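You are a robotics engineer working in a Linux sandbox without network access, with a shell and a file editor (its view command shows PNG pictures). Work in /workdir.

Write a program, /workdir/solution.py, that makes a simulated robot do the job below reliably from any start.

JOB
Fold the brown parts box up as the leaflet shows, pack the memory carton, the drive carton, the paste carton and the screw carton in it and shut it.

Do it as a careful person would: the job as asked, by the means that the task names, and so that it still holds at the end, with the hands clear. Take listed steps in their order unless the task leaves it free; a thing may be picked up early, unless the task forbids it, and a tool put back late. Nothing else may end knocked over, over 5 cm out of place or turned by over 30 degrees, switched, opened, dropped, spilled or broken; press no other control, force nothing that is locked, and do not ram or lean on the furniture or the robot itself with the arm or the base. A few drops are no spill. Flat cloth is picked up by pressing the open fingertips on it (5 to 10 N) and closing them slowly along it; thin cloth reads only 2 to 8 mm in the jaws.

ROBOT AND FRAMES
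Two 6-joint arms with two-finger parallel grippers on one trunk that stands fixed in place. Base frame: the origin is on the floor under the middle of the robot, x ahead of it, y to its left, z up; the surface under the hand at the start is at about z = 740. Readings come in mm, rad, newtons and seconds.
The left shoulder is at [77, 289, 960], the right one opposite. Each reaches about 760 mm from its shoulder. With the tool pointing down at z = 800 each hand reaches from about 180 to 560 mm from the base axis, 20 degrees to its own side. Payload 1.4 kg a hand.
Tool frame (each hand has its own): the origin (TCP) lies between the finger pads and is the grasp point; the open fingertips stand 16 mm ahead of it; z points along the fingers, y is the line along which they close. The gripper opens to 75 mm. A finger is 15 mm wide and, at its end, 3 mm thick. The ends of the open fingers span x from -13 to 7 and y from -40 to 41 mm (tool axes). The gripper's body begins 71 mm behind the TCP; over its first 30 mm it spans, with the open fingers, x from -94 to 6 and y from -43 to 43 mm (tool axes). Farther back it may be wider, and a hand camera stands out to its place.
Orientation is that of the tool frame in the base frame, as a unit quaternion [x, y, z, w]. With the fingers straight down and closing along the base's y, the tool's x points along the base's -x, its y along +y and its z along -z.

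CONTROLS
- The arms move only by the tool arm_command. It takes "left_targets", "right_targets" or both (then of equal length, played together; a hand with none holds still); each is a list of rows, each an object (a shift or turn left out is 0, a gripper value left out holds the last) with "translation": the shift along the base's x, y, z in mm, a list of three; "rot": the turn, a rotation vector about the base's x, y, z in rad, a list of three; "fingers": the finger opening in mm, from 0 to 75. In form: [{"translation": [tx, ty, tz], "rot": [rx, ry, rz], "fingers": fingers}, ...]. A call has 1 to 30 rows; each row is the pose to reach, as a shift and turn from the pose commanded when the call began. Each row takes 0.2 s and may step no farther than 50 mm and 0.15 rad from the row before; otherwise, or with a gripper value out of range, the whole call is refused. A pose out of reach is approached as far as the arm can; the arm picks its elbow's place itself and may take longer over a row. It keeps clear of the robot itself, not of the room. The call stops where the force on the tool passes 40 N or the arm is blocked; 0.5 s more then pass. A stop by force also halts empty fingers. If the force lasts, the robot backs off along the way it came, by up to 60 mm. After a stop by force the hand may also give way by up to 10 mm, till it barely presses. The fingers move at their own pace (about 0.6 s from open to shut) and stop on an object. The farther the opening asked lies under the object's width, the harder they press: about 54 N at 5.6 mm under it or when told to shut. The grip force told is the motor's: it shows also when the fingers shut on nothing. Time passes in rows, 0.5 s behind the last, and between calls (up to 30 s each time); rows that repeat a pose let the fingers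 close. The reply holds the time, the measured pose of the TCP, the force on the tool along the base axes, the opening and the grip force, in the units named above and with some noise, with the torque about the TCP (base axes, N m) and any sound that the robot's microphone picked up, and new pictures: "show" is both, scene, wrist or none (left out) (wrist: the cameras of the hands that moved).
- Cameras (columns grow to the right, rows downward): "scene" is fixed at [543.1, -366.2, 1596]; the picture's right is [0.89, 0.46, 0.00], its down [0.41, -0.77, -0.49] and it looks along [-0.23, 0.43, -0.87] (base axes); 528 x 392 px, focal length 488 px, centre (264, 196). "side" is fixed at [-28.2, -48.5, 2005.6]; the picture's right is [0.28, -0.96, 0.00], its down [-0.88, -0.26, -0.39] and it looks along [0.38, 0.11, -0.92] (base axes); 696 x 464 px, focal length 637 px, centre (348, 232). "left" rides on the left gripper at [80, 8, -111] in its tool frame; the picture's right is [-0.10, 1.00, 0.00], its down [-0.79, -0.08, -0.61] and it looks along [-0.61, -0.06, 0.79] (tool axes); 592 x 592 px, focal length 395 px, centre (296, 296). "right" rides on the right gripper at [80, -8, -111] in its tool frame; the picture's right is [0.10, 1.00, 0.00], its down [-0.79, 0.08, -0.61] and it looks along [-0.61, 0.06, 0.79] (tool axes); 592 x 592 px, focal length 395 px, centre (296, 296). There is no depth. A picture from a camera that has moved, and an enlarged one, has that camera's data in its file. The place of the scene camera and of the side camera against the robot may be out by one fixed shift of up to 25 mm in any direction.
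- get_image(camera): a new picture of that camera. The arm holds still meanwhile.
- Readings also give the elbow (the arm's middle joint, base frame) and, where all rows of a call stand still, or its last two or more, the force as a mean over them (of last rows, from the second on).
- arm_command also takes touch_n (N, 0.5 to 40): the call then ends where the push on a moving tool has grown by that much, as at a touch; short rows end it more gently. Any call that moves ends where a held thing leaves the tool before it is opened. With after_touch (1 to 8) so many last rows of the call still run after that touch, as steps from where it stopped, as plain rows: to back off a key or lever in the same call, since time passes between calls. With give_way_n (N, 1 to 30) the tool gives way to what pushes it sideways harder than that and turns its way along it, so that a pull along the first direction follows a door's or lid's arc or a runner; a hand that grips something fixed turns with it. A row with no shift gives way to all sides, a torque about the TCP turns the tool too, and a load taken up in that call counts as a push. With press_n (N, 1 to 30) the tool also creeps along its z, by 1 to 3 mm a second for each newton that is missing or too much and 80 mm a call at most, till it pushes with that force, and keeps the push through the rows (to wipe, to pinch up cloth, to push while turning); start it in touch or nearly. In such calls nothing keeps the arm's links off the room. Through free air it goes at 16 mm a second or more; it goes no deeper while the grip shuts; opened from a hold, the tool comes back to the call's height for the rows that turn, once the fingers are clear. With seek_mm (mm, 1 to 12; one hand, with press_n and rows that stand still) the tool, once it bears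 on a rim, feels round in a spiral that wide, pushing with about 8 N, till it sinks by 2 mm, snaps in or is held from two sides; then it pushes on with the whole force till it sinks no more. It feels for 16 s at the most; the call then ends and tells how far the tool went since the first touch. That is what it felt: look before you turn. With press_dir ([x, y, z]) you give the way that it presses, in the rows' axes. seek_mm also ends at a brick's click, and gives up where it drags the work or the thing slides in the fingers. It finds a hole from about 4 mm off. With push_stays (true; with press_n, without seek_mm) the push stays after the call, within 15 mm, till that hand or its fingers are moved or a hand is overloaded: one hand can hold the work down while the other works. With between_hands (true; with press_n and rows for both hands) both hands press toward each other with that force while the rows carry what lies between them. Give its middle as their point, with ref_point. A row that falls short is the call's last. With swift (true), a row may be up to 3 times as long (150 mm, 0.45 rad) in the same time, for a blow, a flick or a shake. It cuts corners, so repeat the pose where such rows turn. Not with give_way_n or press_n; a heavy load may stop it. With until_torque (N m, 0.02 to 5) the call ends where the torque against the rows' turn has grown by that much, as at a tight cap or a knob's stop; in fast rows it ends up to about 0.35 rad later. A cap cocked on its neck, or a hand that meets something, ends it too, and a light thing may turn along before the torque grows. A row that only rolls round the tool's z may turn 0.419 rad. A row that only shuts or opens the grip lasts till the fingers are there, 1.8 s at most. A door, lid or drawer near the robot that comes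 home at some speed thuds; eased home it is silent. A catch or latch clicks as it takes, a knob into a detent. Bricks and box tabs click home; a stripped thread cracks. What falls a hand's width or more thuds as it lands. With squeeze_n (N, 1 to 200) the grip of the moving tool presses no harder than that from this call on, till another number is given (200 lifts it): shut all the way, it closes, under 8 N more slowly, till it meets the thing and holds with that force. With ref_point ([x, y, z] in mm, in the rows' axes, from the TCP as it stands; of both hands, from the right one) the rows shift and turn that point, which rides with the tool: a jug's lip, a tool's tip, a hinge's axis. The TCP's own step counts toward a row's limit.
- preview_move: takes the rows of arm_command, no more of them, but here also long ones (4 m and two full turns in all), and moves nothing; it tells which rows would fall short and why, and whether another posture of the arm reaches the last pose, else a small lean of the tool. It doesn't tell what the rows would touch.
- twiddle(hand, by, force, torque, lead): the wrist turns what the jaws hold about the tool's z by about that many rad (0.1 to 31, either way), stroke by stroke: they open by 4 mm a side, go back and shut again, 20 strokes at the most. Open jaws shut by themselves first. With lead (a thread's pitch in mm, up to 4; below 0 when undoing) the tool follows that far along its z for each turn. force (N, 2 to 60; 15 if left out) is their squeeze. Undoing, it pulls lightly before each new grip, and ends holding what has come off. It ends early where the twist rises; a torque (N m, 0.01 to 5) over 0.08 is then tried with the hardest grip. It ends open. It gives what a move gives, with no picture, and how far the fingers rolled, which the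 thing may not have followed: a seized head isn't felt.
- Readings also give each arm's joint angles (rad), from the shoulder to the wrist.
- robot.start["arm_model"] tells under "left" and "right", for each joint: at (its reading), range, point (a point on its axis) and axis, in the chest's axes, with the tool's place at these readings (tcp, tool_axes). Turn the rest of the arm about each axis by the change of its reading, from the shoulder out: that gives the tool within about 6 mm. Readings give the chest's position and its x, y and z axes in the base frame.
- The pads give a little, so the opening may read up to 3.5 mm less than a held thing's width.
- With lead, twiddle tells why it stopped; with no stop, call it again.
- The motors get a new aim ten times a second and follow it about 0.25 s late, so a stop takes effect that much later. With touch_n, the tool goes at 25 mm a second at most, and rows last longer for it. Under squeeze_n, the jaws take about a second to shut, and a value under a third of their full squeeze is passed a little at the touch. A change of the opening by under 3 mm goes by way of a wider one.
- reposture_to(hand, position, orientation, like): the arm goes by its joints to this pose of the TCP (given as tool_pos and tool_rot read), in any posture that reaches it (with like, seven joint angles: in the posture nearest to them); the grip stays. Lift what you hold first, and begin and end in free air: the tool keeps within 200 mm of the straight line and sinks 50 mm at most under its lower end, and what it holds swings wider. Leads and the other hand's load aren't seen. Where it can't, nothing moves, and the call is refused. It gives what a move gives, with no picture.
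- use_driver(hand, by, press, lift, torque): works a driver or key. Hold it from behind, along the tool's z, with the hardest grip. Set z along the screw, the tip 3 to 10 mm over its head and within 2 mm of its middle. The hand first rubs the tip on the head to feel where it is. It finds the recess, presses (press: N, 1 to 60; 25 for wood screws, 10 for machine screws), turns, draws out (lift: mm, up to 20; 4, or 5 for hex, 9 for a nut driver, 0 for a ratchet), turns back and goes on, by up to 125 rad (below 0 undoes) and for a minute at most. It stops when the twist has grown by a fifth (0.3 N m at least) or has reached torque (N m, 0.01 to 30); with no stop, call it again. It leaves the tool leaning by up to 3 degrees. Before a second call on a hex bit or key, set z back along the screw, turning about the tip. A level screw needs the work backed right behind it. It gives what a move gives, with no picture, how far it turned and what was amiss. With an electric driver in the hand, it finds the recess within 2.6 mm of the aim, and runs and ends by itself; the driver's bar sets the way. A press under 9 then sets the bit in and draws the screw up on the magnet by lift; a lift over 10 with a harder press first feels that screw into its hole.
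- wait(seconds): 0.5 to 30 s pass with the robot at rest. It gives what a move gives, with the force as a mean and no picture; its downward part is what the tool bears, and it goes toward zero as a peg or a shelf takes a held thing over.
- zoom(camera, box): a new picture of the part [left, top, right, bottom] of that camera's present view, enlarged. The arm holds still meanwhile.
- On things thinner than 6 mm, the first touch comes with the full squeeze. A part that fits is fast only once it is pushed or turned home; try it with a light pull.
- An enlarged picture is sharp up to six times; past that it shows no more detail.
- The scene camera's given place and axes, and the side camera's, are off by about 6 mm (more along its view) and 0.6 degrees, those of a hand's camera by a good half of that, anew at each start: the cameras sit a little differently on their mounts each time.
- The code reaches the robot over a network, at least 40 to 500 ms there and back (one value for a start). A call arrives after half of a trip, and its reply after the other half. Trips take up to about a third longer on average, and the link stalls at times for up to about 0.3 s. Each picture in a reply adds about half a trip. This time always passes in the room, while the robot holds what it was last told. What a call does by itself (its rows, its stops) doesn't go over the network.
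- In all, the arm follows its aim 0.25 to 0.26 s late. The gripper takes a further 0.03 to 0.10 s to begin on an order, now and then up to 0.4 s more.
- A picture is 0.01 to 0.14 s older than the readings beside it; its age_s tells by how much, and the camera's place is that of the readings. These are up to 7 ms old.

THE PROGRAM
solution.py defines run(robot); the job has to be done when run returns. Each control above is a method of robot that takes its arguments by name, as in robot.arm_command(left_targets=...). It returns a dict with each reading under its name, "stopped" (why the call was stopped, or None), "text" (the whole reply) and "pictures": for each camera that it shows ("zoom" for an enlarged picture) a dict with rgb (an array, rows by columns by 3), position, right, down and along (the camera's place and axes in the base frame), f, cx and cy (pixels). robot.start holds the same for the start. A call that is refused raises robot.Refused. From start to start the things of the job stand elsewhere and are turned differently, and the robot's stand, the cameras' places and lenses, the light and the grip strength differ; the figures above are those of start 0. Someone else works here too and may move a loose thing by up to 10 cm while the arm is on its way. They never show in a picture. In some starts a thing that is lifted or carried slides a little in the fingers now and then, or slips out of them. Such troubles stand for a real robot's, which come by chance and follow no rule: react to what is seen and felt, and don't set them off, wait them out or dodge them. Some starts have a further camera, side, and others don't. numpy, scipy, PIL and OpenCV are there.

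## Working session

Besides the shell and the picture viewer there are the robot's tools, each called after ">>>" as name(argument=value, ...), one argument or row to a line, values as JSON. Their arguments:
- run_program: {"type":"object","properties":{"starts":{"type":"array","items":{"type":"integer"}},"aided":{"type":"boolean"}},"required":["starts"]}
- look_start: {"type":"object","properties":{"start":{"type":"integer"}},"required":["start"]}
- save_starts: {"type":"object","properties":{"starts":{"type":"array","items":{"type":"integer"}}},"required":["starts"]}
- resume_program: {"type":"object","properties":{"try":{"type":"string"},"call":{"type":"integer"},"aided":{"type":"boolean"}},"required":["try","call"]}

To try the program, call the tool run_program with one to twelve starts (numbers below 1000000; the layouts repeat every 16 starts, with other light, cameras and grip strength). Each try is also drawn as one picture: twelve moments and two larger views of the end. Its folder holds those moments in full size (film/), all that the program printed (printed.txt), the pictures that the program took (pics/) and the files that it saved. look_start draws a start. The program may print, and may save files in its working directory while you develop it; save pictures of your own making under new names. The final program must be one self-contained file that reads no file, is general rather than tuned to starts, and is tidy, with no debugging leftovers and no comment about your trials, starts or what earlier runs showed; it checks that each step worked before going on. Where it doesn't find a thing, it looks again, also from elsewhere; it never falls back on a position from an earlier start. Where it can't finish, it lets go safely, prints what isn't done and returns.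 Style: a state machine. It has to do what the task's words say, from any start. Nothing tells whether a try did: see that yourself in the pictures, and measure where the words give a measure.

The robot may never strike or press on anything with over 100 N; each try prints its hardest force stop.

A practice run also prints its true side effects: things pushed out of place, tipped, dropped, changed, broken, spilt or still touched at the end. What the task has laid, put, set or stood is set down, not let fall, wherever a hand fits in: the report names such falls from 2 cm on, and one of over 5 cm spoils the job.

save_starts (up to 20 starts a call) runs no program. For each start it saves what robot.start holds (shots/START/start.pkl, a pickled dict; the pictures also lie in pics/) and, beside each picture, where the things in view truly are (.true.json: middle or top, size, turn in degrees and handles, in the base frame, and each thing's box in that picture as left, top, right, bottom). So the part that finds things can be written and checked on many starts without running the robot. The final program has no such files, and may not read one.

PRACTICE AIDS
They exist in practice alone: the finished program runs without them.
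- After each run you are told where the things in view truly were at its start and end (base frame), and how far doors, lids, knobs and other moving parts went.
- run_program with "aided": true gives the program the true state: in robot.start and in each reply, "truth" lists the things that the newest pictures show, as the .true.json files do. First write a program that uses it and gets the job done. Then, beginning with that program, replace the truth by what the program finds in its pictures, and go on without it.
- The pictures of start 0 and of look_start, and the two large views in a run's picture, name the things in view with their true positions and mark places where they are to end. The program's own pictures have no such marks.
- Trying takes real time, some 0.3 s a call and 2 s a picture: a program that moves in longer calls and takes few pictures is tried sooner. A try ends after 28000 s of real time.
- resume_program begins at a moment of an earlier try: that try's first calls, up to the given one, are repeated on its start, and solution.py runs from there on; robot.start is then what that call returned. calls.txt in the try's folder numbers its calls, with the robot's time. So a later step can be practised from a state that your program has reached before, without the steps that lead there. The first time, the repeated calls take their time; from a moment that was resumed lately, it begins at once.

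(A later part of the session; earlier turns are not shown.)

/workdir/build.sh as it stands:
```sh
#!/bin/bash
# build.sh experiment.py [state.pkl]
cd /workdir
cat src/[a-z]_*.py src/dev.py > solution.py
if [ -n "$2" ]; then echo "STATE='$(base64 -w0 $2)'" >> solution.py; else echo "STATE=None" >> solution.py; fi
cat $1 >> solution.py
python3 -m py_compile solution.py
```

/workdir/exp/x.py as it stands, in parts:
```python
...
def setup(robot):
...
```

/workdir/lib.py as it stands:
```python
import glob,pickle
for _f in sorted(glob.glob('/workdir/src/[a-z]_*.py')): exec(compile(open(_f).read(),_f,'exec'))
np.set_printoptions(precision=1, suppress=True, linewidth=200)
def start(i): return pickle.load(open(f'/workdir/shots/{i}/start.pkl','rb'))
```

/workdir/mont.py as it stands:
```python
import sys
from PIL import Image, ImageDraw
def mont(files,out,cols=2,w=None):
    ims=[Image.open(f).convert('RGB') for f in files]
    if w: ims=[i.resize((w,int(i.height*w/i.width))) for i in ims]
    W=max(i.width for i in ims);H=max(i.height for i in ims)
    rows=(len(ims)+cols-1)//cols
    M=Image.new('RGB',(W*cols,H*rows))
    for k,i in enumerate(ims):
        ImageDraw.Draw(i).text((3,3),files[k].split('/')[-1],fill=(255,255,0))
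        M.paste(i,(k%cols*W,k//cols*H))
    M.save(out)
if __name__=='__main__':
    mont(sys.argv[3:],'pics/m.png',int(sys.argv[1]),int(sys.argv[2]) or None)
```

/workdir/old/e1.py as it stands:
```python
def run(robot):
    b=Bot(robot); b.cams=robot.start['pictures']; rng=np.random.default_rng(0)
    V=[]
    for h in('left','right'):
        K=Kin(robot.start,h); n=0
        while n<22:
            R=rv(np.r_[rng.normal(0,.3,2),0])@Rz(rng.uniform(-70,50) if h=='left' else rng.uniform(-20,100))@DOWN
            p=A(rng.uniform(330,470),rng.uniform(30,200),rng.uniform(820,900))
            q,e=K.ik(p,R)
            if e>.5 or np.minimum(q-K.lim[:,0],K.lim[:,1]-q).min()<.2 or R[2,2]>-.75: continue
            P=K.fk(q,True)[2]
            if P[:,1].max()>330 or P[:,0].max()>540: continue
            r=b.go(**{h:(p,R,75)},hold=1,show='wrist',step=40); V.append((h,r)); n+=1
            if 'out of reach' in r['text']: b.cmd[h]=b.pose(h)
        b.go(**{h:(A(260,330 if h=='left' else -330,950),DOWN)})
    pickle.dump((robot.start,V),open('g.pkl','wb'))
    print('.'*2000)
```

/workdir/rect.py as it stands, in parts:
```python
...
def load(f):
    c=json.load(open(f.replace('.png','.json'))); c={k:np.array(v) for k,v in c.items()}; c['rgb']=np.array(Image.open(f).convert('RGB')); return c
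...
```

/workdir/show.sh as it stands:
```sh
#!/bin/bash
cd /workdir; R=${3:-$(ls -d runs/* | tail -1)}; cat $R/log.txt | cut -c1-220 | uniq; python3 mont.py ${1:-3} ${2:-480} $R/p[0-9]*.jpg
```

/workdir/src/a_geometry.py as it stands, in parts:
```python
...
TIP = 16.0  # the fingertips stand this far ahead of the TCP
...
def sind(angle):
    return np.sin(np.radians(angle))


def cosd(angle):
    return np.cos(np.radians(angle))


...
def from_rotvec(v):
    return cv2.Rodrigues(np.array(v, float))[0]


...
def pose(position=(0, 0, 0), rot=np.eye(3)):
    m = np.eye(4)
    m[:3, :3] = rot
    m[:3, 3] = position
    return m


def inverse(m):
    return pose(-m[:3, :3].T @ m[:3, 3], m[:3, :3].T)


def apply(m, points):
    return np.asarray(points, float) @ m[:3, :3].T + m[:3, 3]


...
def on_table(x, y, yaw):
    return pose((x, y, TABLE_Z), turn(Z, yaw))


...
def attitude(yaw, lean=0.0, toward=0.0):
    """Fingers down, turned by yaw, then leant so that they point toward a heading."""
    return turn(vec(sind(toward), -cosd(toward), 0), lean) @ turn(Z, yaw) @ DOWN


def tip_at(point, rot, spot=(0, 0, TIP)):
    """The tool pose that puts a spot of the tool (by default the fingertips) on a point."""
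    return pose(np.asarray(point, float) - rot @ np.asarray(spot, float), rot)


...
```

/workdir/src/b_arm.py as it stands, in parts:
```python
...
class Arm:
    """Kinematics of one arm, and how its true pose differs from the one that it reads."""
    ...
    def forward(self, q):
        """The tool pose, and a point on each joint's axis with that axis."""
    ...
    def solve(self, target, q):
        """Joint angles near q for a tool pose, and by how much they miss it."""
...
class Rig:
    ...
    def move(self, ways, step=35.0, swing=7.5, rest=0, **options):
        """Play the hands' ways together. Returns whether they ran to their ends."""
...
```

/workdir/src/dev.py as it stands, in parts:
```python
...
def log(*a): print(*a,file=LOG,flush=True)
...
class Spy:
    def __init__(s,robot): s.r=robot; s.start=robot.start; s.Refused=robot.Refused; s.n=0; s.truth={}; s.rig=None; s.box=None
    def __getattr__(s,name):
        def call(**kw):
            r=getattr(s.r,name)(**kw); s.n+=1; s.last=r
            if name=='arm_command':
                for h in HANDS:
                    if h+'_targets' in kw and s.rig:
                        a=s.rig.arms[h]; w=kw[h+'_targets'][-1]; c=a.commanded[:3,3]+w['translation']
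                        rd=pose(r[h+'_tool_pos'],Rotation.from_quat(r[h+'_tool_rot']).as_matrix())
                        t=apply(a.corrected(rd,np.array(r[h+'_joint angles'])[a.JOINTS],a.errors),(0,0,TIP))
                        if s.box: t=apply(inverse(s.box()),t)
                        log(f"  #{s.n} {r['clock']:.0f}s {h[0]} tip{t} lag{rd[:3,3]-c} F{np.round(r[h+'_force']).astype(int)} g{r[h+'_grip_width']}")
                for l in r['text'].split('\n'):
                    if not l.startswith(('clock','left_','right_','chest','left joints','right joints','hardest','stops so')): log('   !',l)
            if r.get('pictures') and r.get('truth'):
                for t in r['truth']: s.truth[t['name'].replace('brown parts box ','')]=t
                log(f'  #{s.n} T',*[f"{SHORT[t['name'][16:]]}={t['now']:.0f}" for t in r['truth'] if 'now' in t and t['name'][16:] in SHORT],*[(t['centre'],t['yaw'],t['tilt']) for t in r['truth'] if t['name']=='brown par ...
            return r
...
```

View /workdir/pics/m.png

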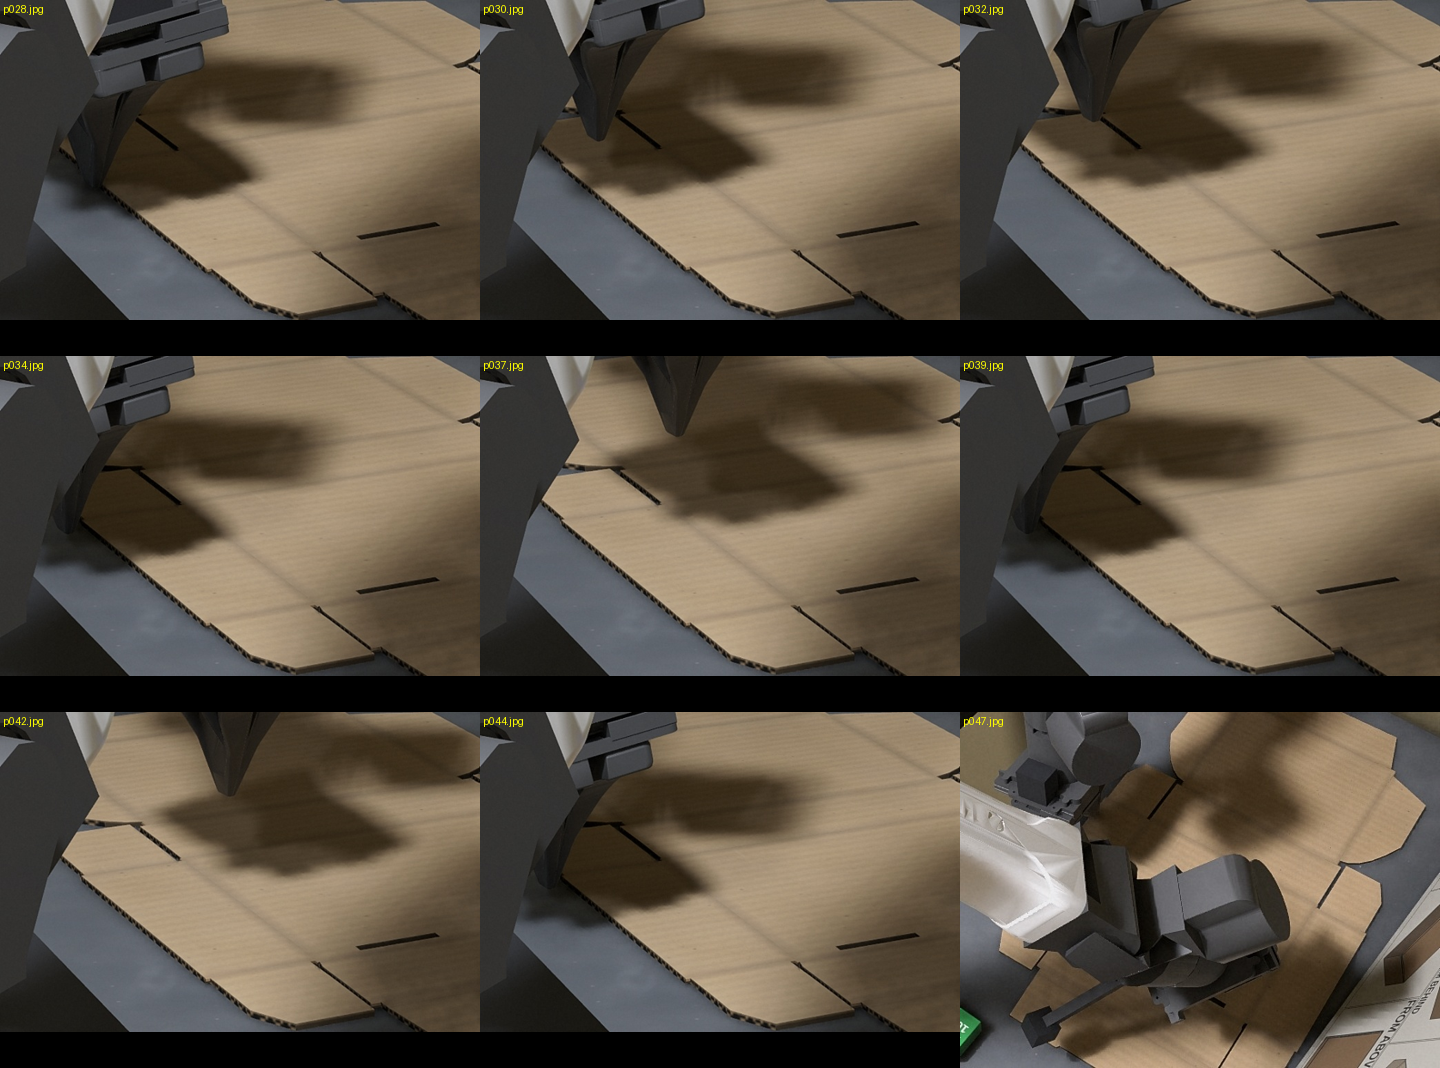

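```bash
cd /workdir; cat > exp/e2.py <<'EOF'
def run(robot):
    j,spy=setup(robot); rig=j.rig; B=on_table(*j.place); L=rig.arms['left']
    T=lambda p,R,spot=(0,0,TIP):B@tip_at(p,R,spot)
    def peek(p=(0,0,20),s=420): spy.peek('scene',rig.scene,apply(B,p),s); 
    def side(p=(0,0,20),s=350): spy.peek('side',j.side,apply(B,p),s)
    RR=attitude(50,40,70)
    rig.move({'right':[(T((30,-50,60),RR),0),T((30,-50,5),RR),T((25,-54,-9),RR)]})
    for lean,w in((15,0),(35,0),(15,30),(35,30)):
        RL=attitude(-90,lean,0); sp=(0,-w/2,TIP)
        rig.move({'left':[(T((-146,40,30),RL,sp),w),T((-146,40,-12),RL,sp)]},rest=1)
        z0=apply(inverse(B)@L.actual,sp)[2]; log('lean',lean,w,'z0',z0)
        rig.move({'left':[T((-146,40,z0-1),RL,sp),T((-126,40,z0-1),RL,sp)]},step=6)
        u0=apply(inverse(B)@L.actual,sp); log('edge',u0); u0=u0[0]
        side((-125,30,10),120)
        arc=lambda r,a:(u0+49-r*cosd(a),40,r*sind(a)+z0)
        rig.move({'left':[T(arc(43,a),RL,sp) for a in(10,20,30)]},step=4)
        side((-125,30,10),120)
        if spy.truth['left side']['now']>10: break
    else: return
    for top in(45,90,115):
        rig.move({'left':[T(arc(40,a),RL,sp) for a in range(40,top+1,5)]},step=6)
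        side((-100,0,10),200)
        rig.move({'left':[T(arc(40,a),RL,sp) for a in range(top,4,-10)]+[T(arc(60,5),RL,sp)]},step=10)
        side((-100,0,10),200)
        rig.move({'left':[T(arc(42,5),RL,sp)]},step=10)
    spy.wait(seconds=20); peek()
EOF
cat exp/e1.py exp/e2.py > exp/x.py; ./build.sh exp/x.py runs/007_start4/state_24.pkl
```

```text
(no output)
```

>>> resume_program(
  try="007_start4",
  call=24,
  aided=true,
)

```text
start 4: the program ran to its end; ended at 76 s after 21 calls; force stops 6, the hardest at 45 N; side effects: none; picture: runs/011_start4/film.png
truly, at the start (base frame, mm): brown parts box middle [432.0, 163.0, 741.0], turned 3.0 degrees; memory carton middle [314.0, -54.0, 749.0], turned 180.0 degrees; brown parts box inside top [432.0, 165.0, 743.0], turned 3.0 degrees; drive carton middle [576.0, -72.0, 749.0], turned 109.0 degrees; paste carton middle [497.0, -112.0, 750.0], turned -138.0 degrees; screw carton middle [299.0, -158.0, 750.0], turned -164.0 degrees; yellow tray middle [355.0, -280.0, 752.0], turned -90.0 degrees; brown parts box left front ear middle [326.0, 60.0, 741.0], turned to -0.0 degrees (shut 90.0, open 0.0); brown parts box left side middle [321.0, 158.0, 741.0], turned to 0.0 degrees (shut 90.0, open 0.0); brown parts box inner wall middle [439.0, 12.0, 741.0], turned to -0.0 degrees (shut 90.0, open 0.0); cracked fan middle [465.0, -285.0, 747.0], turned -82.0 degrees; brown parts box wall top middle [438.0, 39.0, 741.0], turned to -0.0 degrees (shut 90.0, open 0.0); thumb screw middle [333.0, -390.0, 789.0], turned -90.0 degrees; brown parts box left back ear middle [317.0, 253.0, 741.0], turned to 0.0 degrees (shut 90.0, open 0.0); brown parts box front wall middle [437.0, 67.0, 741.0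], turned to -0.0 degrees (shut 90.0, open 0.0); thumb screw middle [417.0, -390.0, 789.0], turned -90.0 degrees
truly, at the end (base frame, mm): brown parts box middle [435.0, 169.0, 741.0], turned 3.0 degrees; memory carton middle [314.0, -54.0, 749.0], turned 180.0 degrees; brown parts box inside top [435.0, 171.0, 743.0], turned 3.0 degrees; drive carton middle [576.0, -72.0, 749.0], turned 109.0 degrees; paste carton middle [497.0, -112.0, 750.0], turned -138.0 degrees; screw carton middle [299.0, -158.0, 750.0], turned -164.0 degrees; brown parts box front wall middle [441.0, 73.0, 742.0], turned to 0.0 degrees (shut 90.0, open 0.0); brown parts box left side middle [324.0, 162.0, 742.0], turned to 0.0 degrees (shut 90.0, open 0.0); brown parts box wall top middle [442.0, 45.0, 742.0], turned to -0.0 degrees (shut 90.0, open 0.0); brown parts box left back ear middle [318.0, 258.0, 742.0], turned to 0.0 degrees (shut 90.0, open 0.0); brown parts box right front ear middle [551.0, 78.0, 742.0], turned to 0.0 degrees (shut 90.0, open 0.0); brown parts box inner wall middle [444.0, 18.0, 742.0], turned to -0.0 degrees (shut 90.0, open 0.0); brown parts box right side middle [546.0, 176.0, 742.0], turned to 0.1 degrees (shut 90.0, open 0.0); brown parts box left front ear middle [330.0, 65.0, 742.0], turned to 0.0 degrees (shut 90.0, open 0.0); brown parts box back wall middle [429.0, 265.0, 741.0], turned to -0.0 degrees (shut 90.0, open 0.0); brown parts box left lid wing middle [323.0, 353.0, 742.0], turned to 0.0 degrees (shut 90.0, open 0.0)
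truly, parts that move: brown parts box left front ear turns from 90 (shut) to 0 (open) degrees: -0 at the start, -0 to -0 on the way, 0 at the end; brown parts box left side turns from 90 (shut) to 0 (open) degrees: 0 at the start, 0 to 0 on the way, 0 at the end; brown parts box inner wall turns from 90 (shut) to 0 (open) degrees: -0 at the start, -0 to -0 on the way, -0 at the end; brown parts box wall top turns from 90 (shut) to 0 (open) degrees: -0 at the start, -0 to -0 on the way, -0 at the end; brown parts box left back ear turns from 90 (shut) to 0 (open) degrees: 0 at the start, 0 to 0 on the way, 0 at the end; brown parts box front wall turns from 90 (shut) to 0 (open) degrees: -0 at the start, -0 to -0 on the way, 0 at the end; brown parts box left lid wing turns from 90 (shut) to 0 (open) degrees: 0 at the start, 0 to 0 on the way, 0 at the end; brown parts box back wall turns from 90 (shut) to 0 (open) degrees: -0 at the start, -0 to -0 on the way, -0 at the end
```

```bash
cd /workdir; ./show.sh
```

```text
  #25 48s r tip[ 32.6 -48.2   2.2] lag[ 6.9  5.4 11.3] F[ 2 -1 10] g0.0
  #26 52s l tip[-144.6   40.5   -3. ] lag[1.4 0.5 8.8] F[1 0 1] g0.0
   ! stopped in row 15 (left hand): the force on the tool passed its limit at 40 N (the readings are from after the stop); the commanded pose is now the measured one
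lean 15 0 z0 -3.0151112108102733
  #27 54s l tip[-144.4   41.1   -5.4] lag[-17.6   0.4   0.8] F[-12  -9  30] g0.6
edge [-144.4   41.1   -5.4]
  #28 T FW=0 LS=0 WT=-0 LB=0 RF=0 IW=-0 RS=0 LF=0 BW=-0 LW=0 ([434.0, 168.0, 742.0], 3.0, 0)
  #29 56s l tip[-136.1   38.3   15.9] lag[-3.3 -1.7 -2.1] F[-1 -2 -2] g0.0
  #30 T FW=0 LS=0 WT=-0 LB=0 RF=0 IW=-0 RS=0 LF=0 BW=-0 LW=0 ([435.0, 169.0, 741.0], 3.0, 0)
  #31 58s l tip[-147.9   41.4   -1.9] lag[-1.8  1.3 10.4] F[-3 -1 -1] g0.0
   ! stopped in row 6 (left hand): the force on the tool passed its limit at 40 N (the readings are from after the stop); the commanded pose is now the measured one
lean 35 0 z0 -1.859977515265756
  #32 60s l tip[-143.9   40.9   -1.9] lag[-17.4   0.8   1.8] F[-3 -3  3] g0.0
   ! stopped in row 4 (left hand): the force on the tool passed its limit at 40 N (the readings are from after the stop); the commanded pose is now the measured one
edge [-143.9   40.9   -1.9]
  #33 T FW=0 LS=0 WT=-0 LB=0 RF=0 IW=-0 RS=0 LF=0 BW=-0 LW=0 ([435.0, 169.0, 742.0], 3.0, 0)
  #34 62s l tip[-132.2   40.1   18.5] lag[-0.   0.  -1.1] F[-1 -1 -3] g0.0
  #35 T FW=0 LS=0 WT=-0 LB=0 RF=0 IW=-0 RS=0 LF=0 BW=-0 LW=0 ([435.0, 169.0, 741.0], 3.0, 0)
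  #36 65s l tip[-132.    43.3    0. ] lag[-0.6  3.   8.2] F[-3  0  9] g29.9
   ! stopped in row 6 (left hand): the force on the tool passed its limit at 45 N (the readings are from after the stop); the commanded pose is now the measured one
lean 15 30 z0 -3.978667084189709
  #37 67s l tip[-130.8   43.2   -2.5] lag[-18.5   2.2   1. ] F[-10  -4  28] g30.4
edge [-145.5   43.1   -5.2]
  #38 T FW=0 LS=0 LB=0 WT=-0 RF=0 IW=-0 RS=0 LF=0 BW=-0 LW=0 ([435.0, 169.0, 741.0], 3.0, 0)
  #39 69s l tip[-120.9   38.5   17.7] lag[-1.5 -1.4 -3.6] F[ 0  0 -3] g30.0
  #40 T FW=0 LS=0 WT=-0 LB=0 RF=0 IW=-0 RS=0 LF=0 BW=-0 LW=0 ([435.0, 169.0, 741.0], 3.0, 0)
  #41 72s l tip[-135.2   40.3    6.5] lag[-1.3  0.2 10.1] F[-2 -1 -2] g30.0
   ! stopped in row 6 (left hand): the force on the tool passed its limit at 40 N (the readings are from after the stop); the commanded pose is now the measured one
lean 35 30 z0 -2.151908078616021
  #42 73s l tip[-134.7   40.6    6.1] lag[-20.5   0.5   1.7] F[-4 -2  4] g30.0
   ! stopped in row 4 (left hand): the force on the tool passed its limit at 45 N (the readings are from after the stop); the commanded pose is now the measured one
edge [-147.1   40.7   -2.4]
  #43 T FW=0 LS=0 WT=-0 LB=0 RF=0 IW=-0 RS=0 LF=0 BW=-0 LW=0 ([435.0, 169.0, 741.0], 3.0, 0)
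  #44 76s l tip[-124.1   39.4   28.3] lag[-1.  -0.6  0.4] F[ 0 -1 -3] g30.0
  #45 T FW=0 LS=0 WT=-0 LB=0 RF=0 IW=-0 RS=0 LF=0 BW=-0 LW=0 ([435.0, 169.0, 741.0], 3.0, 0)
```

View /workdir/pics/m.png

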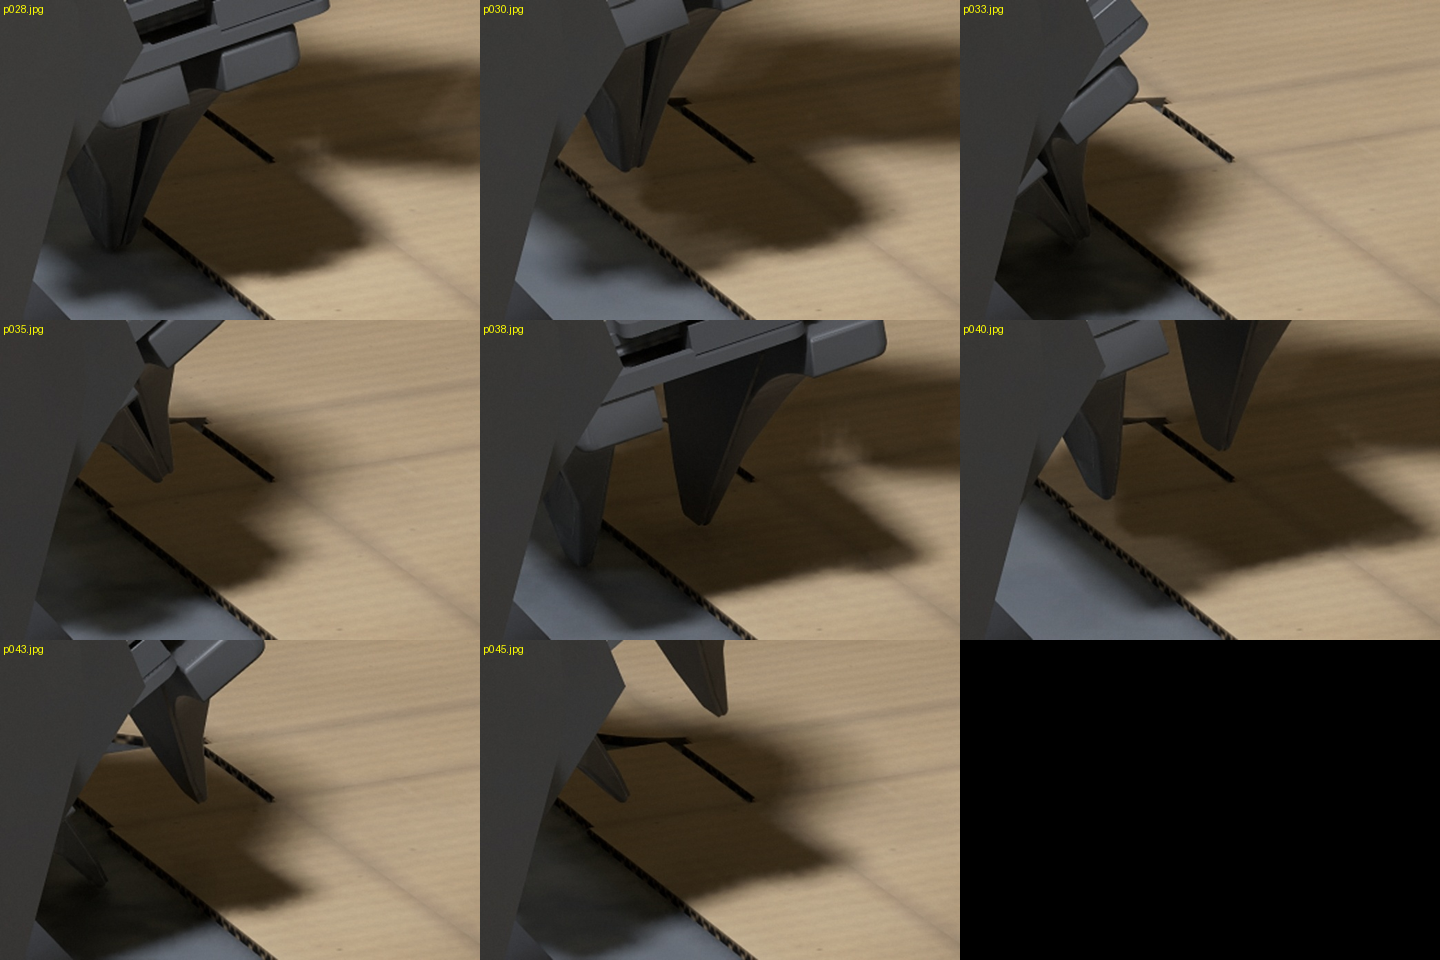

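```bash
cd /workdir; python3 - <<'EOF'
s=open('src/dev.py').read()
s=s.replace("                        if s.box: t=","                        s.data.append((h,pose(c,from_rotvec(w['rot'])@a.commanded[:3,:3]),rd,np.array(r[h+'_joint angles'])[a.JOINTS],np.array(r[h+'_force']),np.array(r[h+'_moment'])))\n                        if s.box: t=").replace("s.box=None","s.box=None; s.data=[]")
open('src/dev.py','w').write(s)
EOF
cat > exp/e2.py <<'EOF'
def run(robot):
    j,spy=setup(robot); rig=j.rig; B=on_table(*j.place); L=rig.arms['left']
    T=lambda p,R,spot=(0,0,TIP):B@tip_at(p,R,spot)
    for p,R in(((-40,40,0),attitude(0)),((20,-60,0),attitude(-90)),((-60,0,0),attitude(-40,25,30))):
        p=np.array(p,float)
        rig.move({'left':[(T(p+[0,0,40],R),0),T(p+[0,0,5],R)]})
        for d in((0,0,-2),(0,0,-6),(5,0,-6),(-5,0,-6),(0,5,-6),(0,-5,-6),(-12,0,-6),(0,0,40)):
            rig.move({'left':[T(p+d,R)]},rest=1)
    pickle.dump(spy.data,open('d.pkl','wb'))
EOF
cat exp/e1.py exp/e2.py > exp/x.py; ./build.sh exp/x.py runs/007_start4/state_24.pkl
```

```text
(no output)
```

>>> resume_program(
  try="007_start4",
  call=24,
  aided=true,
)

```text
start 4: the program ran to its end; ended at 81 s after 27 calls; force stops 0; side effects: none; picture: runs/012_start4/film.png
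truly, at the start (base frame, mm): brown parts box middle [432.0, 163.0, 741.0], turned 3.0 degrees; memory carton middle [314.0, -54.0, 749.0], turned 180.0 degrees; brown parts box inside top [432.0, 165.0, 743.0], turned 3.0 degrees; drive carton middle [576.0, -72.0, 749.0], turned 109.0 degrees; paste carton middle [497.0, -112.0, 750.0], turned -138.0 degrees; screw carton middle [299.0, -158.0, 750.0], turned -164.0 degrees; yellow tray middle [355.0, -280.0, 752.0], turned -90.0 degrees; brown parts box left front ear middle [326.0, 60.0, 741.0], turned to -0.0 degrees (shut 90.0, open 0.0); brown parts box left side middle [321.0, 158.0, 741.0], turned to 0.0 degrees (shut 90.0, open 0.0); brown parts box inner wall middle [439.0, 12.0, 741.0], turned to -0.0 degrees (shut 90.0, open 0.0); cracked fan middle [465.0, -285.0, 747.0], turned -82.0 degrees; brown parts box wall top middle [438.0, 39.0, 741.0], turned to -0.0 degrees (shut 90.0, open 0.0); thumb screw middle [333.0, -390.0, 789.0], turned -90.0 degrees; brown parts box left back ear middle [317.0, 253.0, 741.0], turned to 0.0 degrees (shut 90.0, open 0.0); brown parts box front wall middle [437.0, 67.0, 741.0], turned to -0.0 degrees (shut 90.0, open 0.0); thumb screw middle [417.0, -390.0, 789.0], turned -90.0 degrees
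truly, at the end (base frame, mm): brown parts box middle [433.0, 166.0, 742.0], turned 3.0 degrees; memory carton middle [314.0, -54.0, 749.0], turned 180.0 degrees; brown parts box inside top [432.0, 167.0, 743.0], turned 3.0 degrees; drive carton middle [576.0, -72.0, 749.0], turned 109.0 degrees; paste carton middle [497.0, -112.0, 750.0], turned -138.0 degrees; screw carton middle [299.0, -158.0, 750.0], turned -164.0 degrees; brown parts box left side middle [321.0, 161.0, 742.0], turned to 0.1 degrees (shut 90.0, open 0.0); brown parts box left front ear middle [326.0, 63.0, 742.0], turned to 0.0 degrees (shut 90.0, open 0.0); brown parts box left back ear middle [317.0, 256.0, 742.0], turned to 0.1 degrees (shut 90.0, open 0.0); brown parts box front wall middle [437.0, 70.0, 742.0], turned to 0.0 degrees (shut 90.0, open 0.0); brown parts box back wall middle [428.0, 262.0, 742.0], turned to -0.0 degrees (shut 90.0, open 0.0); brown parts box wall top middle [438.0, 42.0, 742.0], turned to -0.0 degrees (shut 90.0, open 0.0); brown parts box inner wall middle [439.0, 14.0, 742.0], turned to -0.0 degrees (shut 90.0, open 0.0); brown parts box right side middle [544.0, 171.0, 742.0], turned to 0.0 degrees (shut 90.0, open 0.0); brown parts box left lid wing middle [324.0, 351.0, 742.0], turned to 0.0 degrees (shut 90.0, open 0.0); yellow tray middle [355.0, -280.0, 752.0], turned -90.0 degrees
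truly, parts that move: brown parts box left front ear turns from 90 (shut) to 0 (open) degrees: -0 at the start, -0 to -0 on the way, 0 at the end; brown parts box left side turns from 90 (shut) to 0 (open) degrees: 0 at the start, 0 to 0.1 on the way, 0.1 at the end; brown parts box inner wall turns from 90 (shut) to 0 (open) degrees: -0 at the start, -0 to -0 on the way, -0 at the end; brown parts box wall top turns from 90 (shut) to 0 (open) degrees: -0 at the start, -0 to -0 on the way, -0 at the end; brown parts box left back ear turns from 90 (shut) to 0 (open) degrees: 0 at the start, 0 to 0.1 on the way, 0.1 at the end; brown parts box front wall turns from 90 (shut) to 0 (open) degrees: -0 at the start, -0 to -0 on the way, 0 at the end; brown parts box left lid wing turns from 90 (shut) to 0 (open) degrees: 0 at the start, 0 to 0 on the way, 0 at the end; brown parts box back wall turns from 90 (shut) to 0 (open) degrees: -0 at the start, -0 to 0.1 on the way, -0 at the end
```

```bash
cd /workdir; head -18 runs/012*/log.txt; cat > an2.py <<'EOF'
from lib import *
a=Arm('left',start(4)); DQ=[];TQ=[]
for h,c,rd,q,F,M in pickle.load(open('runs/012_start4/d.pkl','rb')):
    q=a.solve(rd,q)[0]; qc=a.solve(c,q)[0]; T,P,Xs=a.forward(q)
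    DQ.append(q-qc); TQ.append(np.cross(Xs,T[:3,3]-P)@F/1000+Xs@M)
DQ=np.array(DQ);TQ=np.array(TQ)
for k in range(6):
    p=np.polyfit(DQ[:,k],TQ[:,k],1); print(k,p.round(3).tolist(),'res',(np.polyval(p,DQ[:,k])-TQ[:,k]).std().round(3),'sd',TQ[:,k].std().round(2),'free',TQ[[0,8,9,17,18,26],k].round(2).tolist())
EOF
python3 an2.py
```

```text
  #25 47s l tip[-41.2  39.1   5.8] lag[-1.3 -0.8  0.7] F[-3  2  1] g0.0
  #26 48s l tip[-40.8  39.5  -1.2] lag[-0.8 -0.5  0.7] F[0 1 2] g0.0
  #27 49s l tip[-40.7  40.3  -2. ] lag[-0.7  0.2  4.1] F[-3  0 10] g0.0
  #28 50s l tip[-40.3  40.2  -1.9] lag[-4.9 -0.1  4.5] F[-3  0  9] g0.0
  #29 51s l tip[-41.5  39.5  -2. ] lag[ 3.4 -0.3  3.8] F[ 5 -2 11] g0.0
  #30 52s l tip[-40.2  41.6  -2. ] lag[ 0.1 -3.1  4. ] F[-6 -1  7] g0.0
  #31 54s l tip[-41.3  38.3  -2.1] lag[-1.4  3.   4.1] F[ 0  3 11] g0.0
  #32 55s l tip[-42.6  39.6  -2. ] lag[8.7 0.1 3.2] F[ 5 -1 14] g0.0
  #33 56s l tip[-40.2  41.1  37. ] lag[-0.3  1.  -3. ] F[-1  0 -2] g0.0
  #34 60s l tip[ 20.8 -59.3   6.5] lag[0.7 0.7 1.5] F[-6  3  2] g0.0
  #35 61s l tip[ 20.7 -60.3   0.5] lag[ 0.7 -0.2  2.5] F[-1  1  2] g0.0
  #36 62s l tip[ 20.9 -59.7  -0.4] lag[0.9 0.2 5.6] F[-2  0  7] g0.0
  #37 63s l tip[ 21.8 -58.6  -0.4] lag[-3.   1.1  6. ] F[-6  1  8] g0.0
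  #38 64s l tip[ 20.4 -59.6  -0.5] lag[5.  0.6 5. ] F[ 4 -2  9] g0.0
  #39 65s l tip[ 21.8 -58.   -0.3] lag[ 1.8 -2.8  5.5] F[-5 -1  8] g0.0
  #40 66s l tip[ 20.  -61.2  -0.6] lag[-0.1  3.5  5.6] F[-5  4 10] g0.0
  #41 67s l tip[ 18.9 -60.5  -0.6] lag[10.3 -0.   4.4] F[ 4 -1 10] g0.0
  #42 69s l tip[ 19.9 -59.3  36.1] lag[-0.1  0.6 -3.9] F[ 0  0 -2] g0.0
0 [142.794, 0.097] res 0.392 sd 0.62 free [-0.14, 0.12, -0.19, 0.14, 0.11, 0.27]
1 [262.204, -0.343] res 1.441 sd 1.9 free [0.29, 0.73, 0.71, 0.78, -0.58, 0.53]
2 [129.01, -0.845] res 1.413 sd 1.6 free [1.21, 0.52, 2.11, 0.42, 0.04, 0.22]
3 [41.643, 0.313] res 0.572 sd 0.82 free [0.97, 0.0, 1.84, -0.03, 0.34, -0.11]
4 [15.736, -0.066] res 0.166 sd 0.27 free [0.11, 0.03, 0.02, -0.08, 0.1, -0.17]
5 [10.737, 0.022] res 0.096 sd 0.13 free [-0.17, 0.02, 0.29, 0.02, -0.09, 0.08]
```

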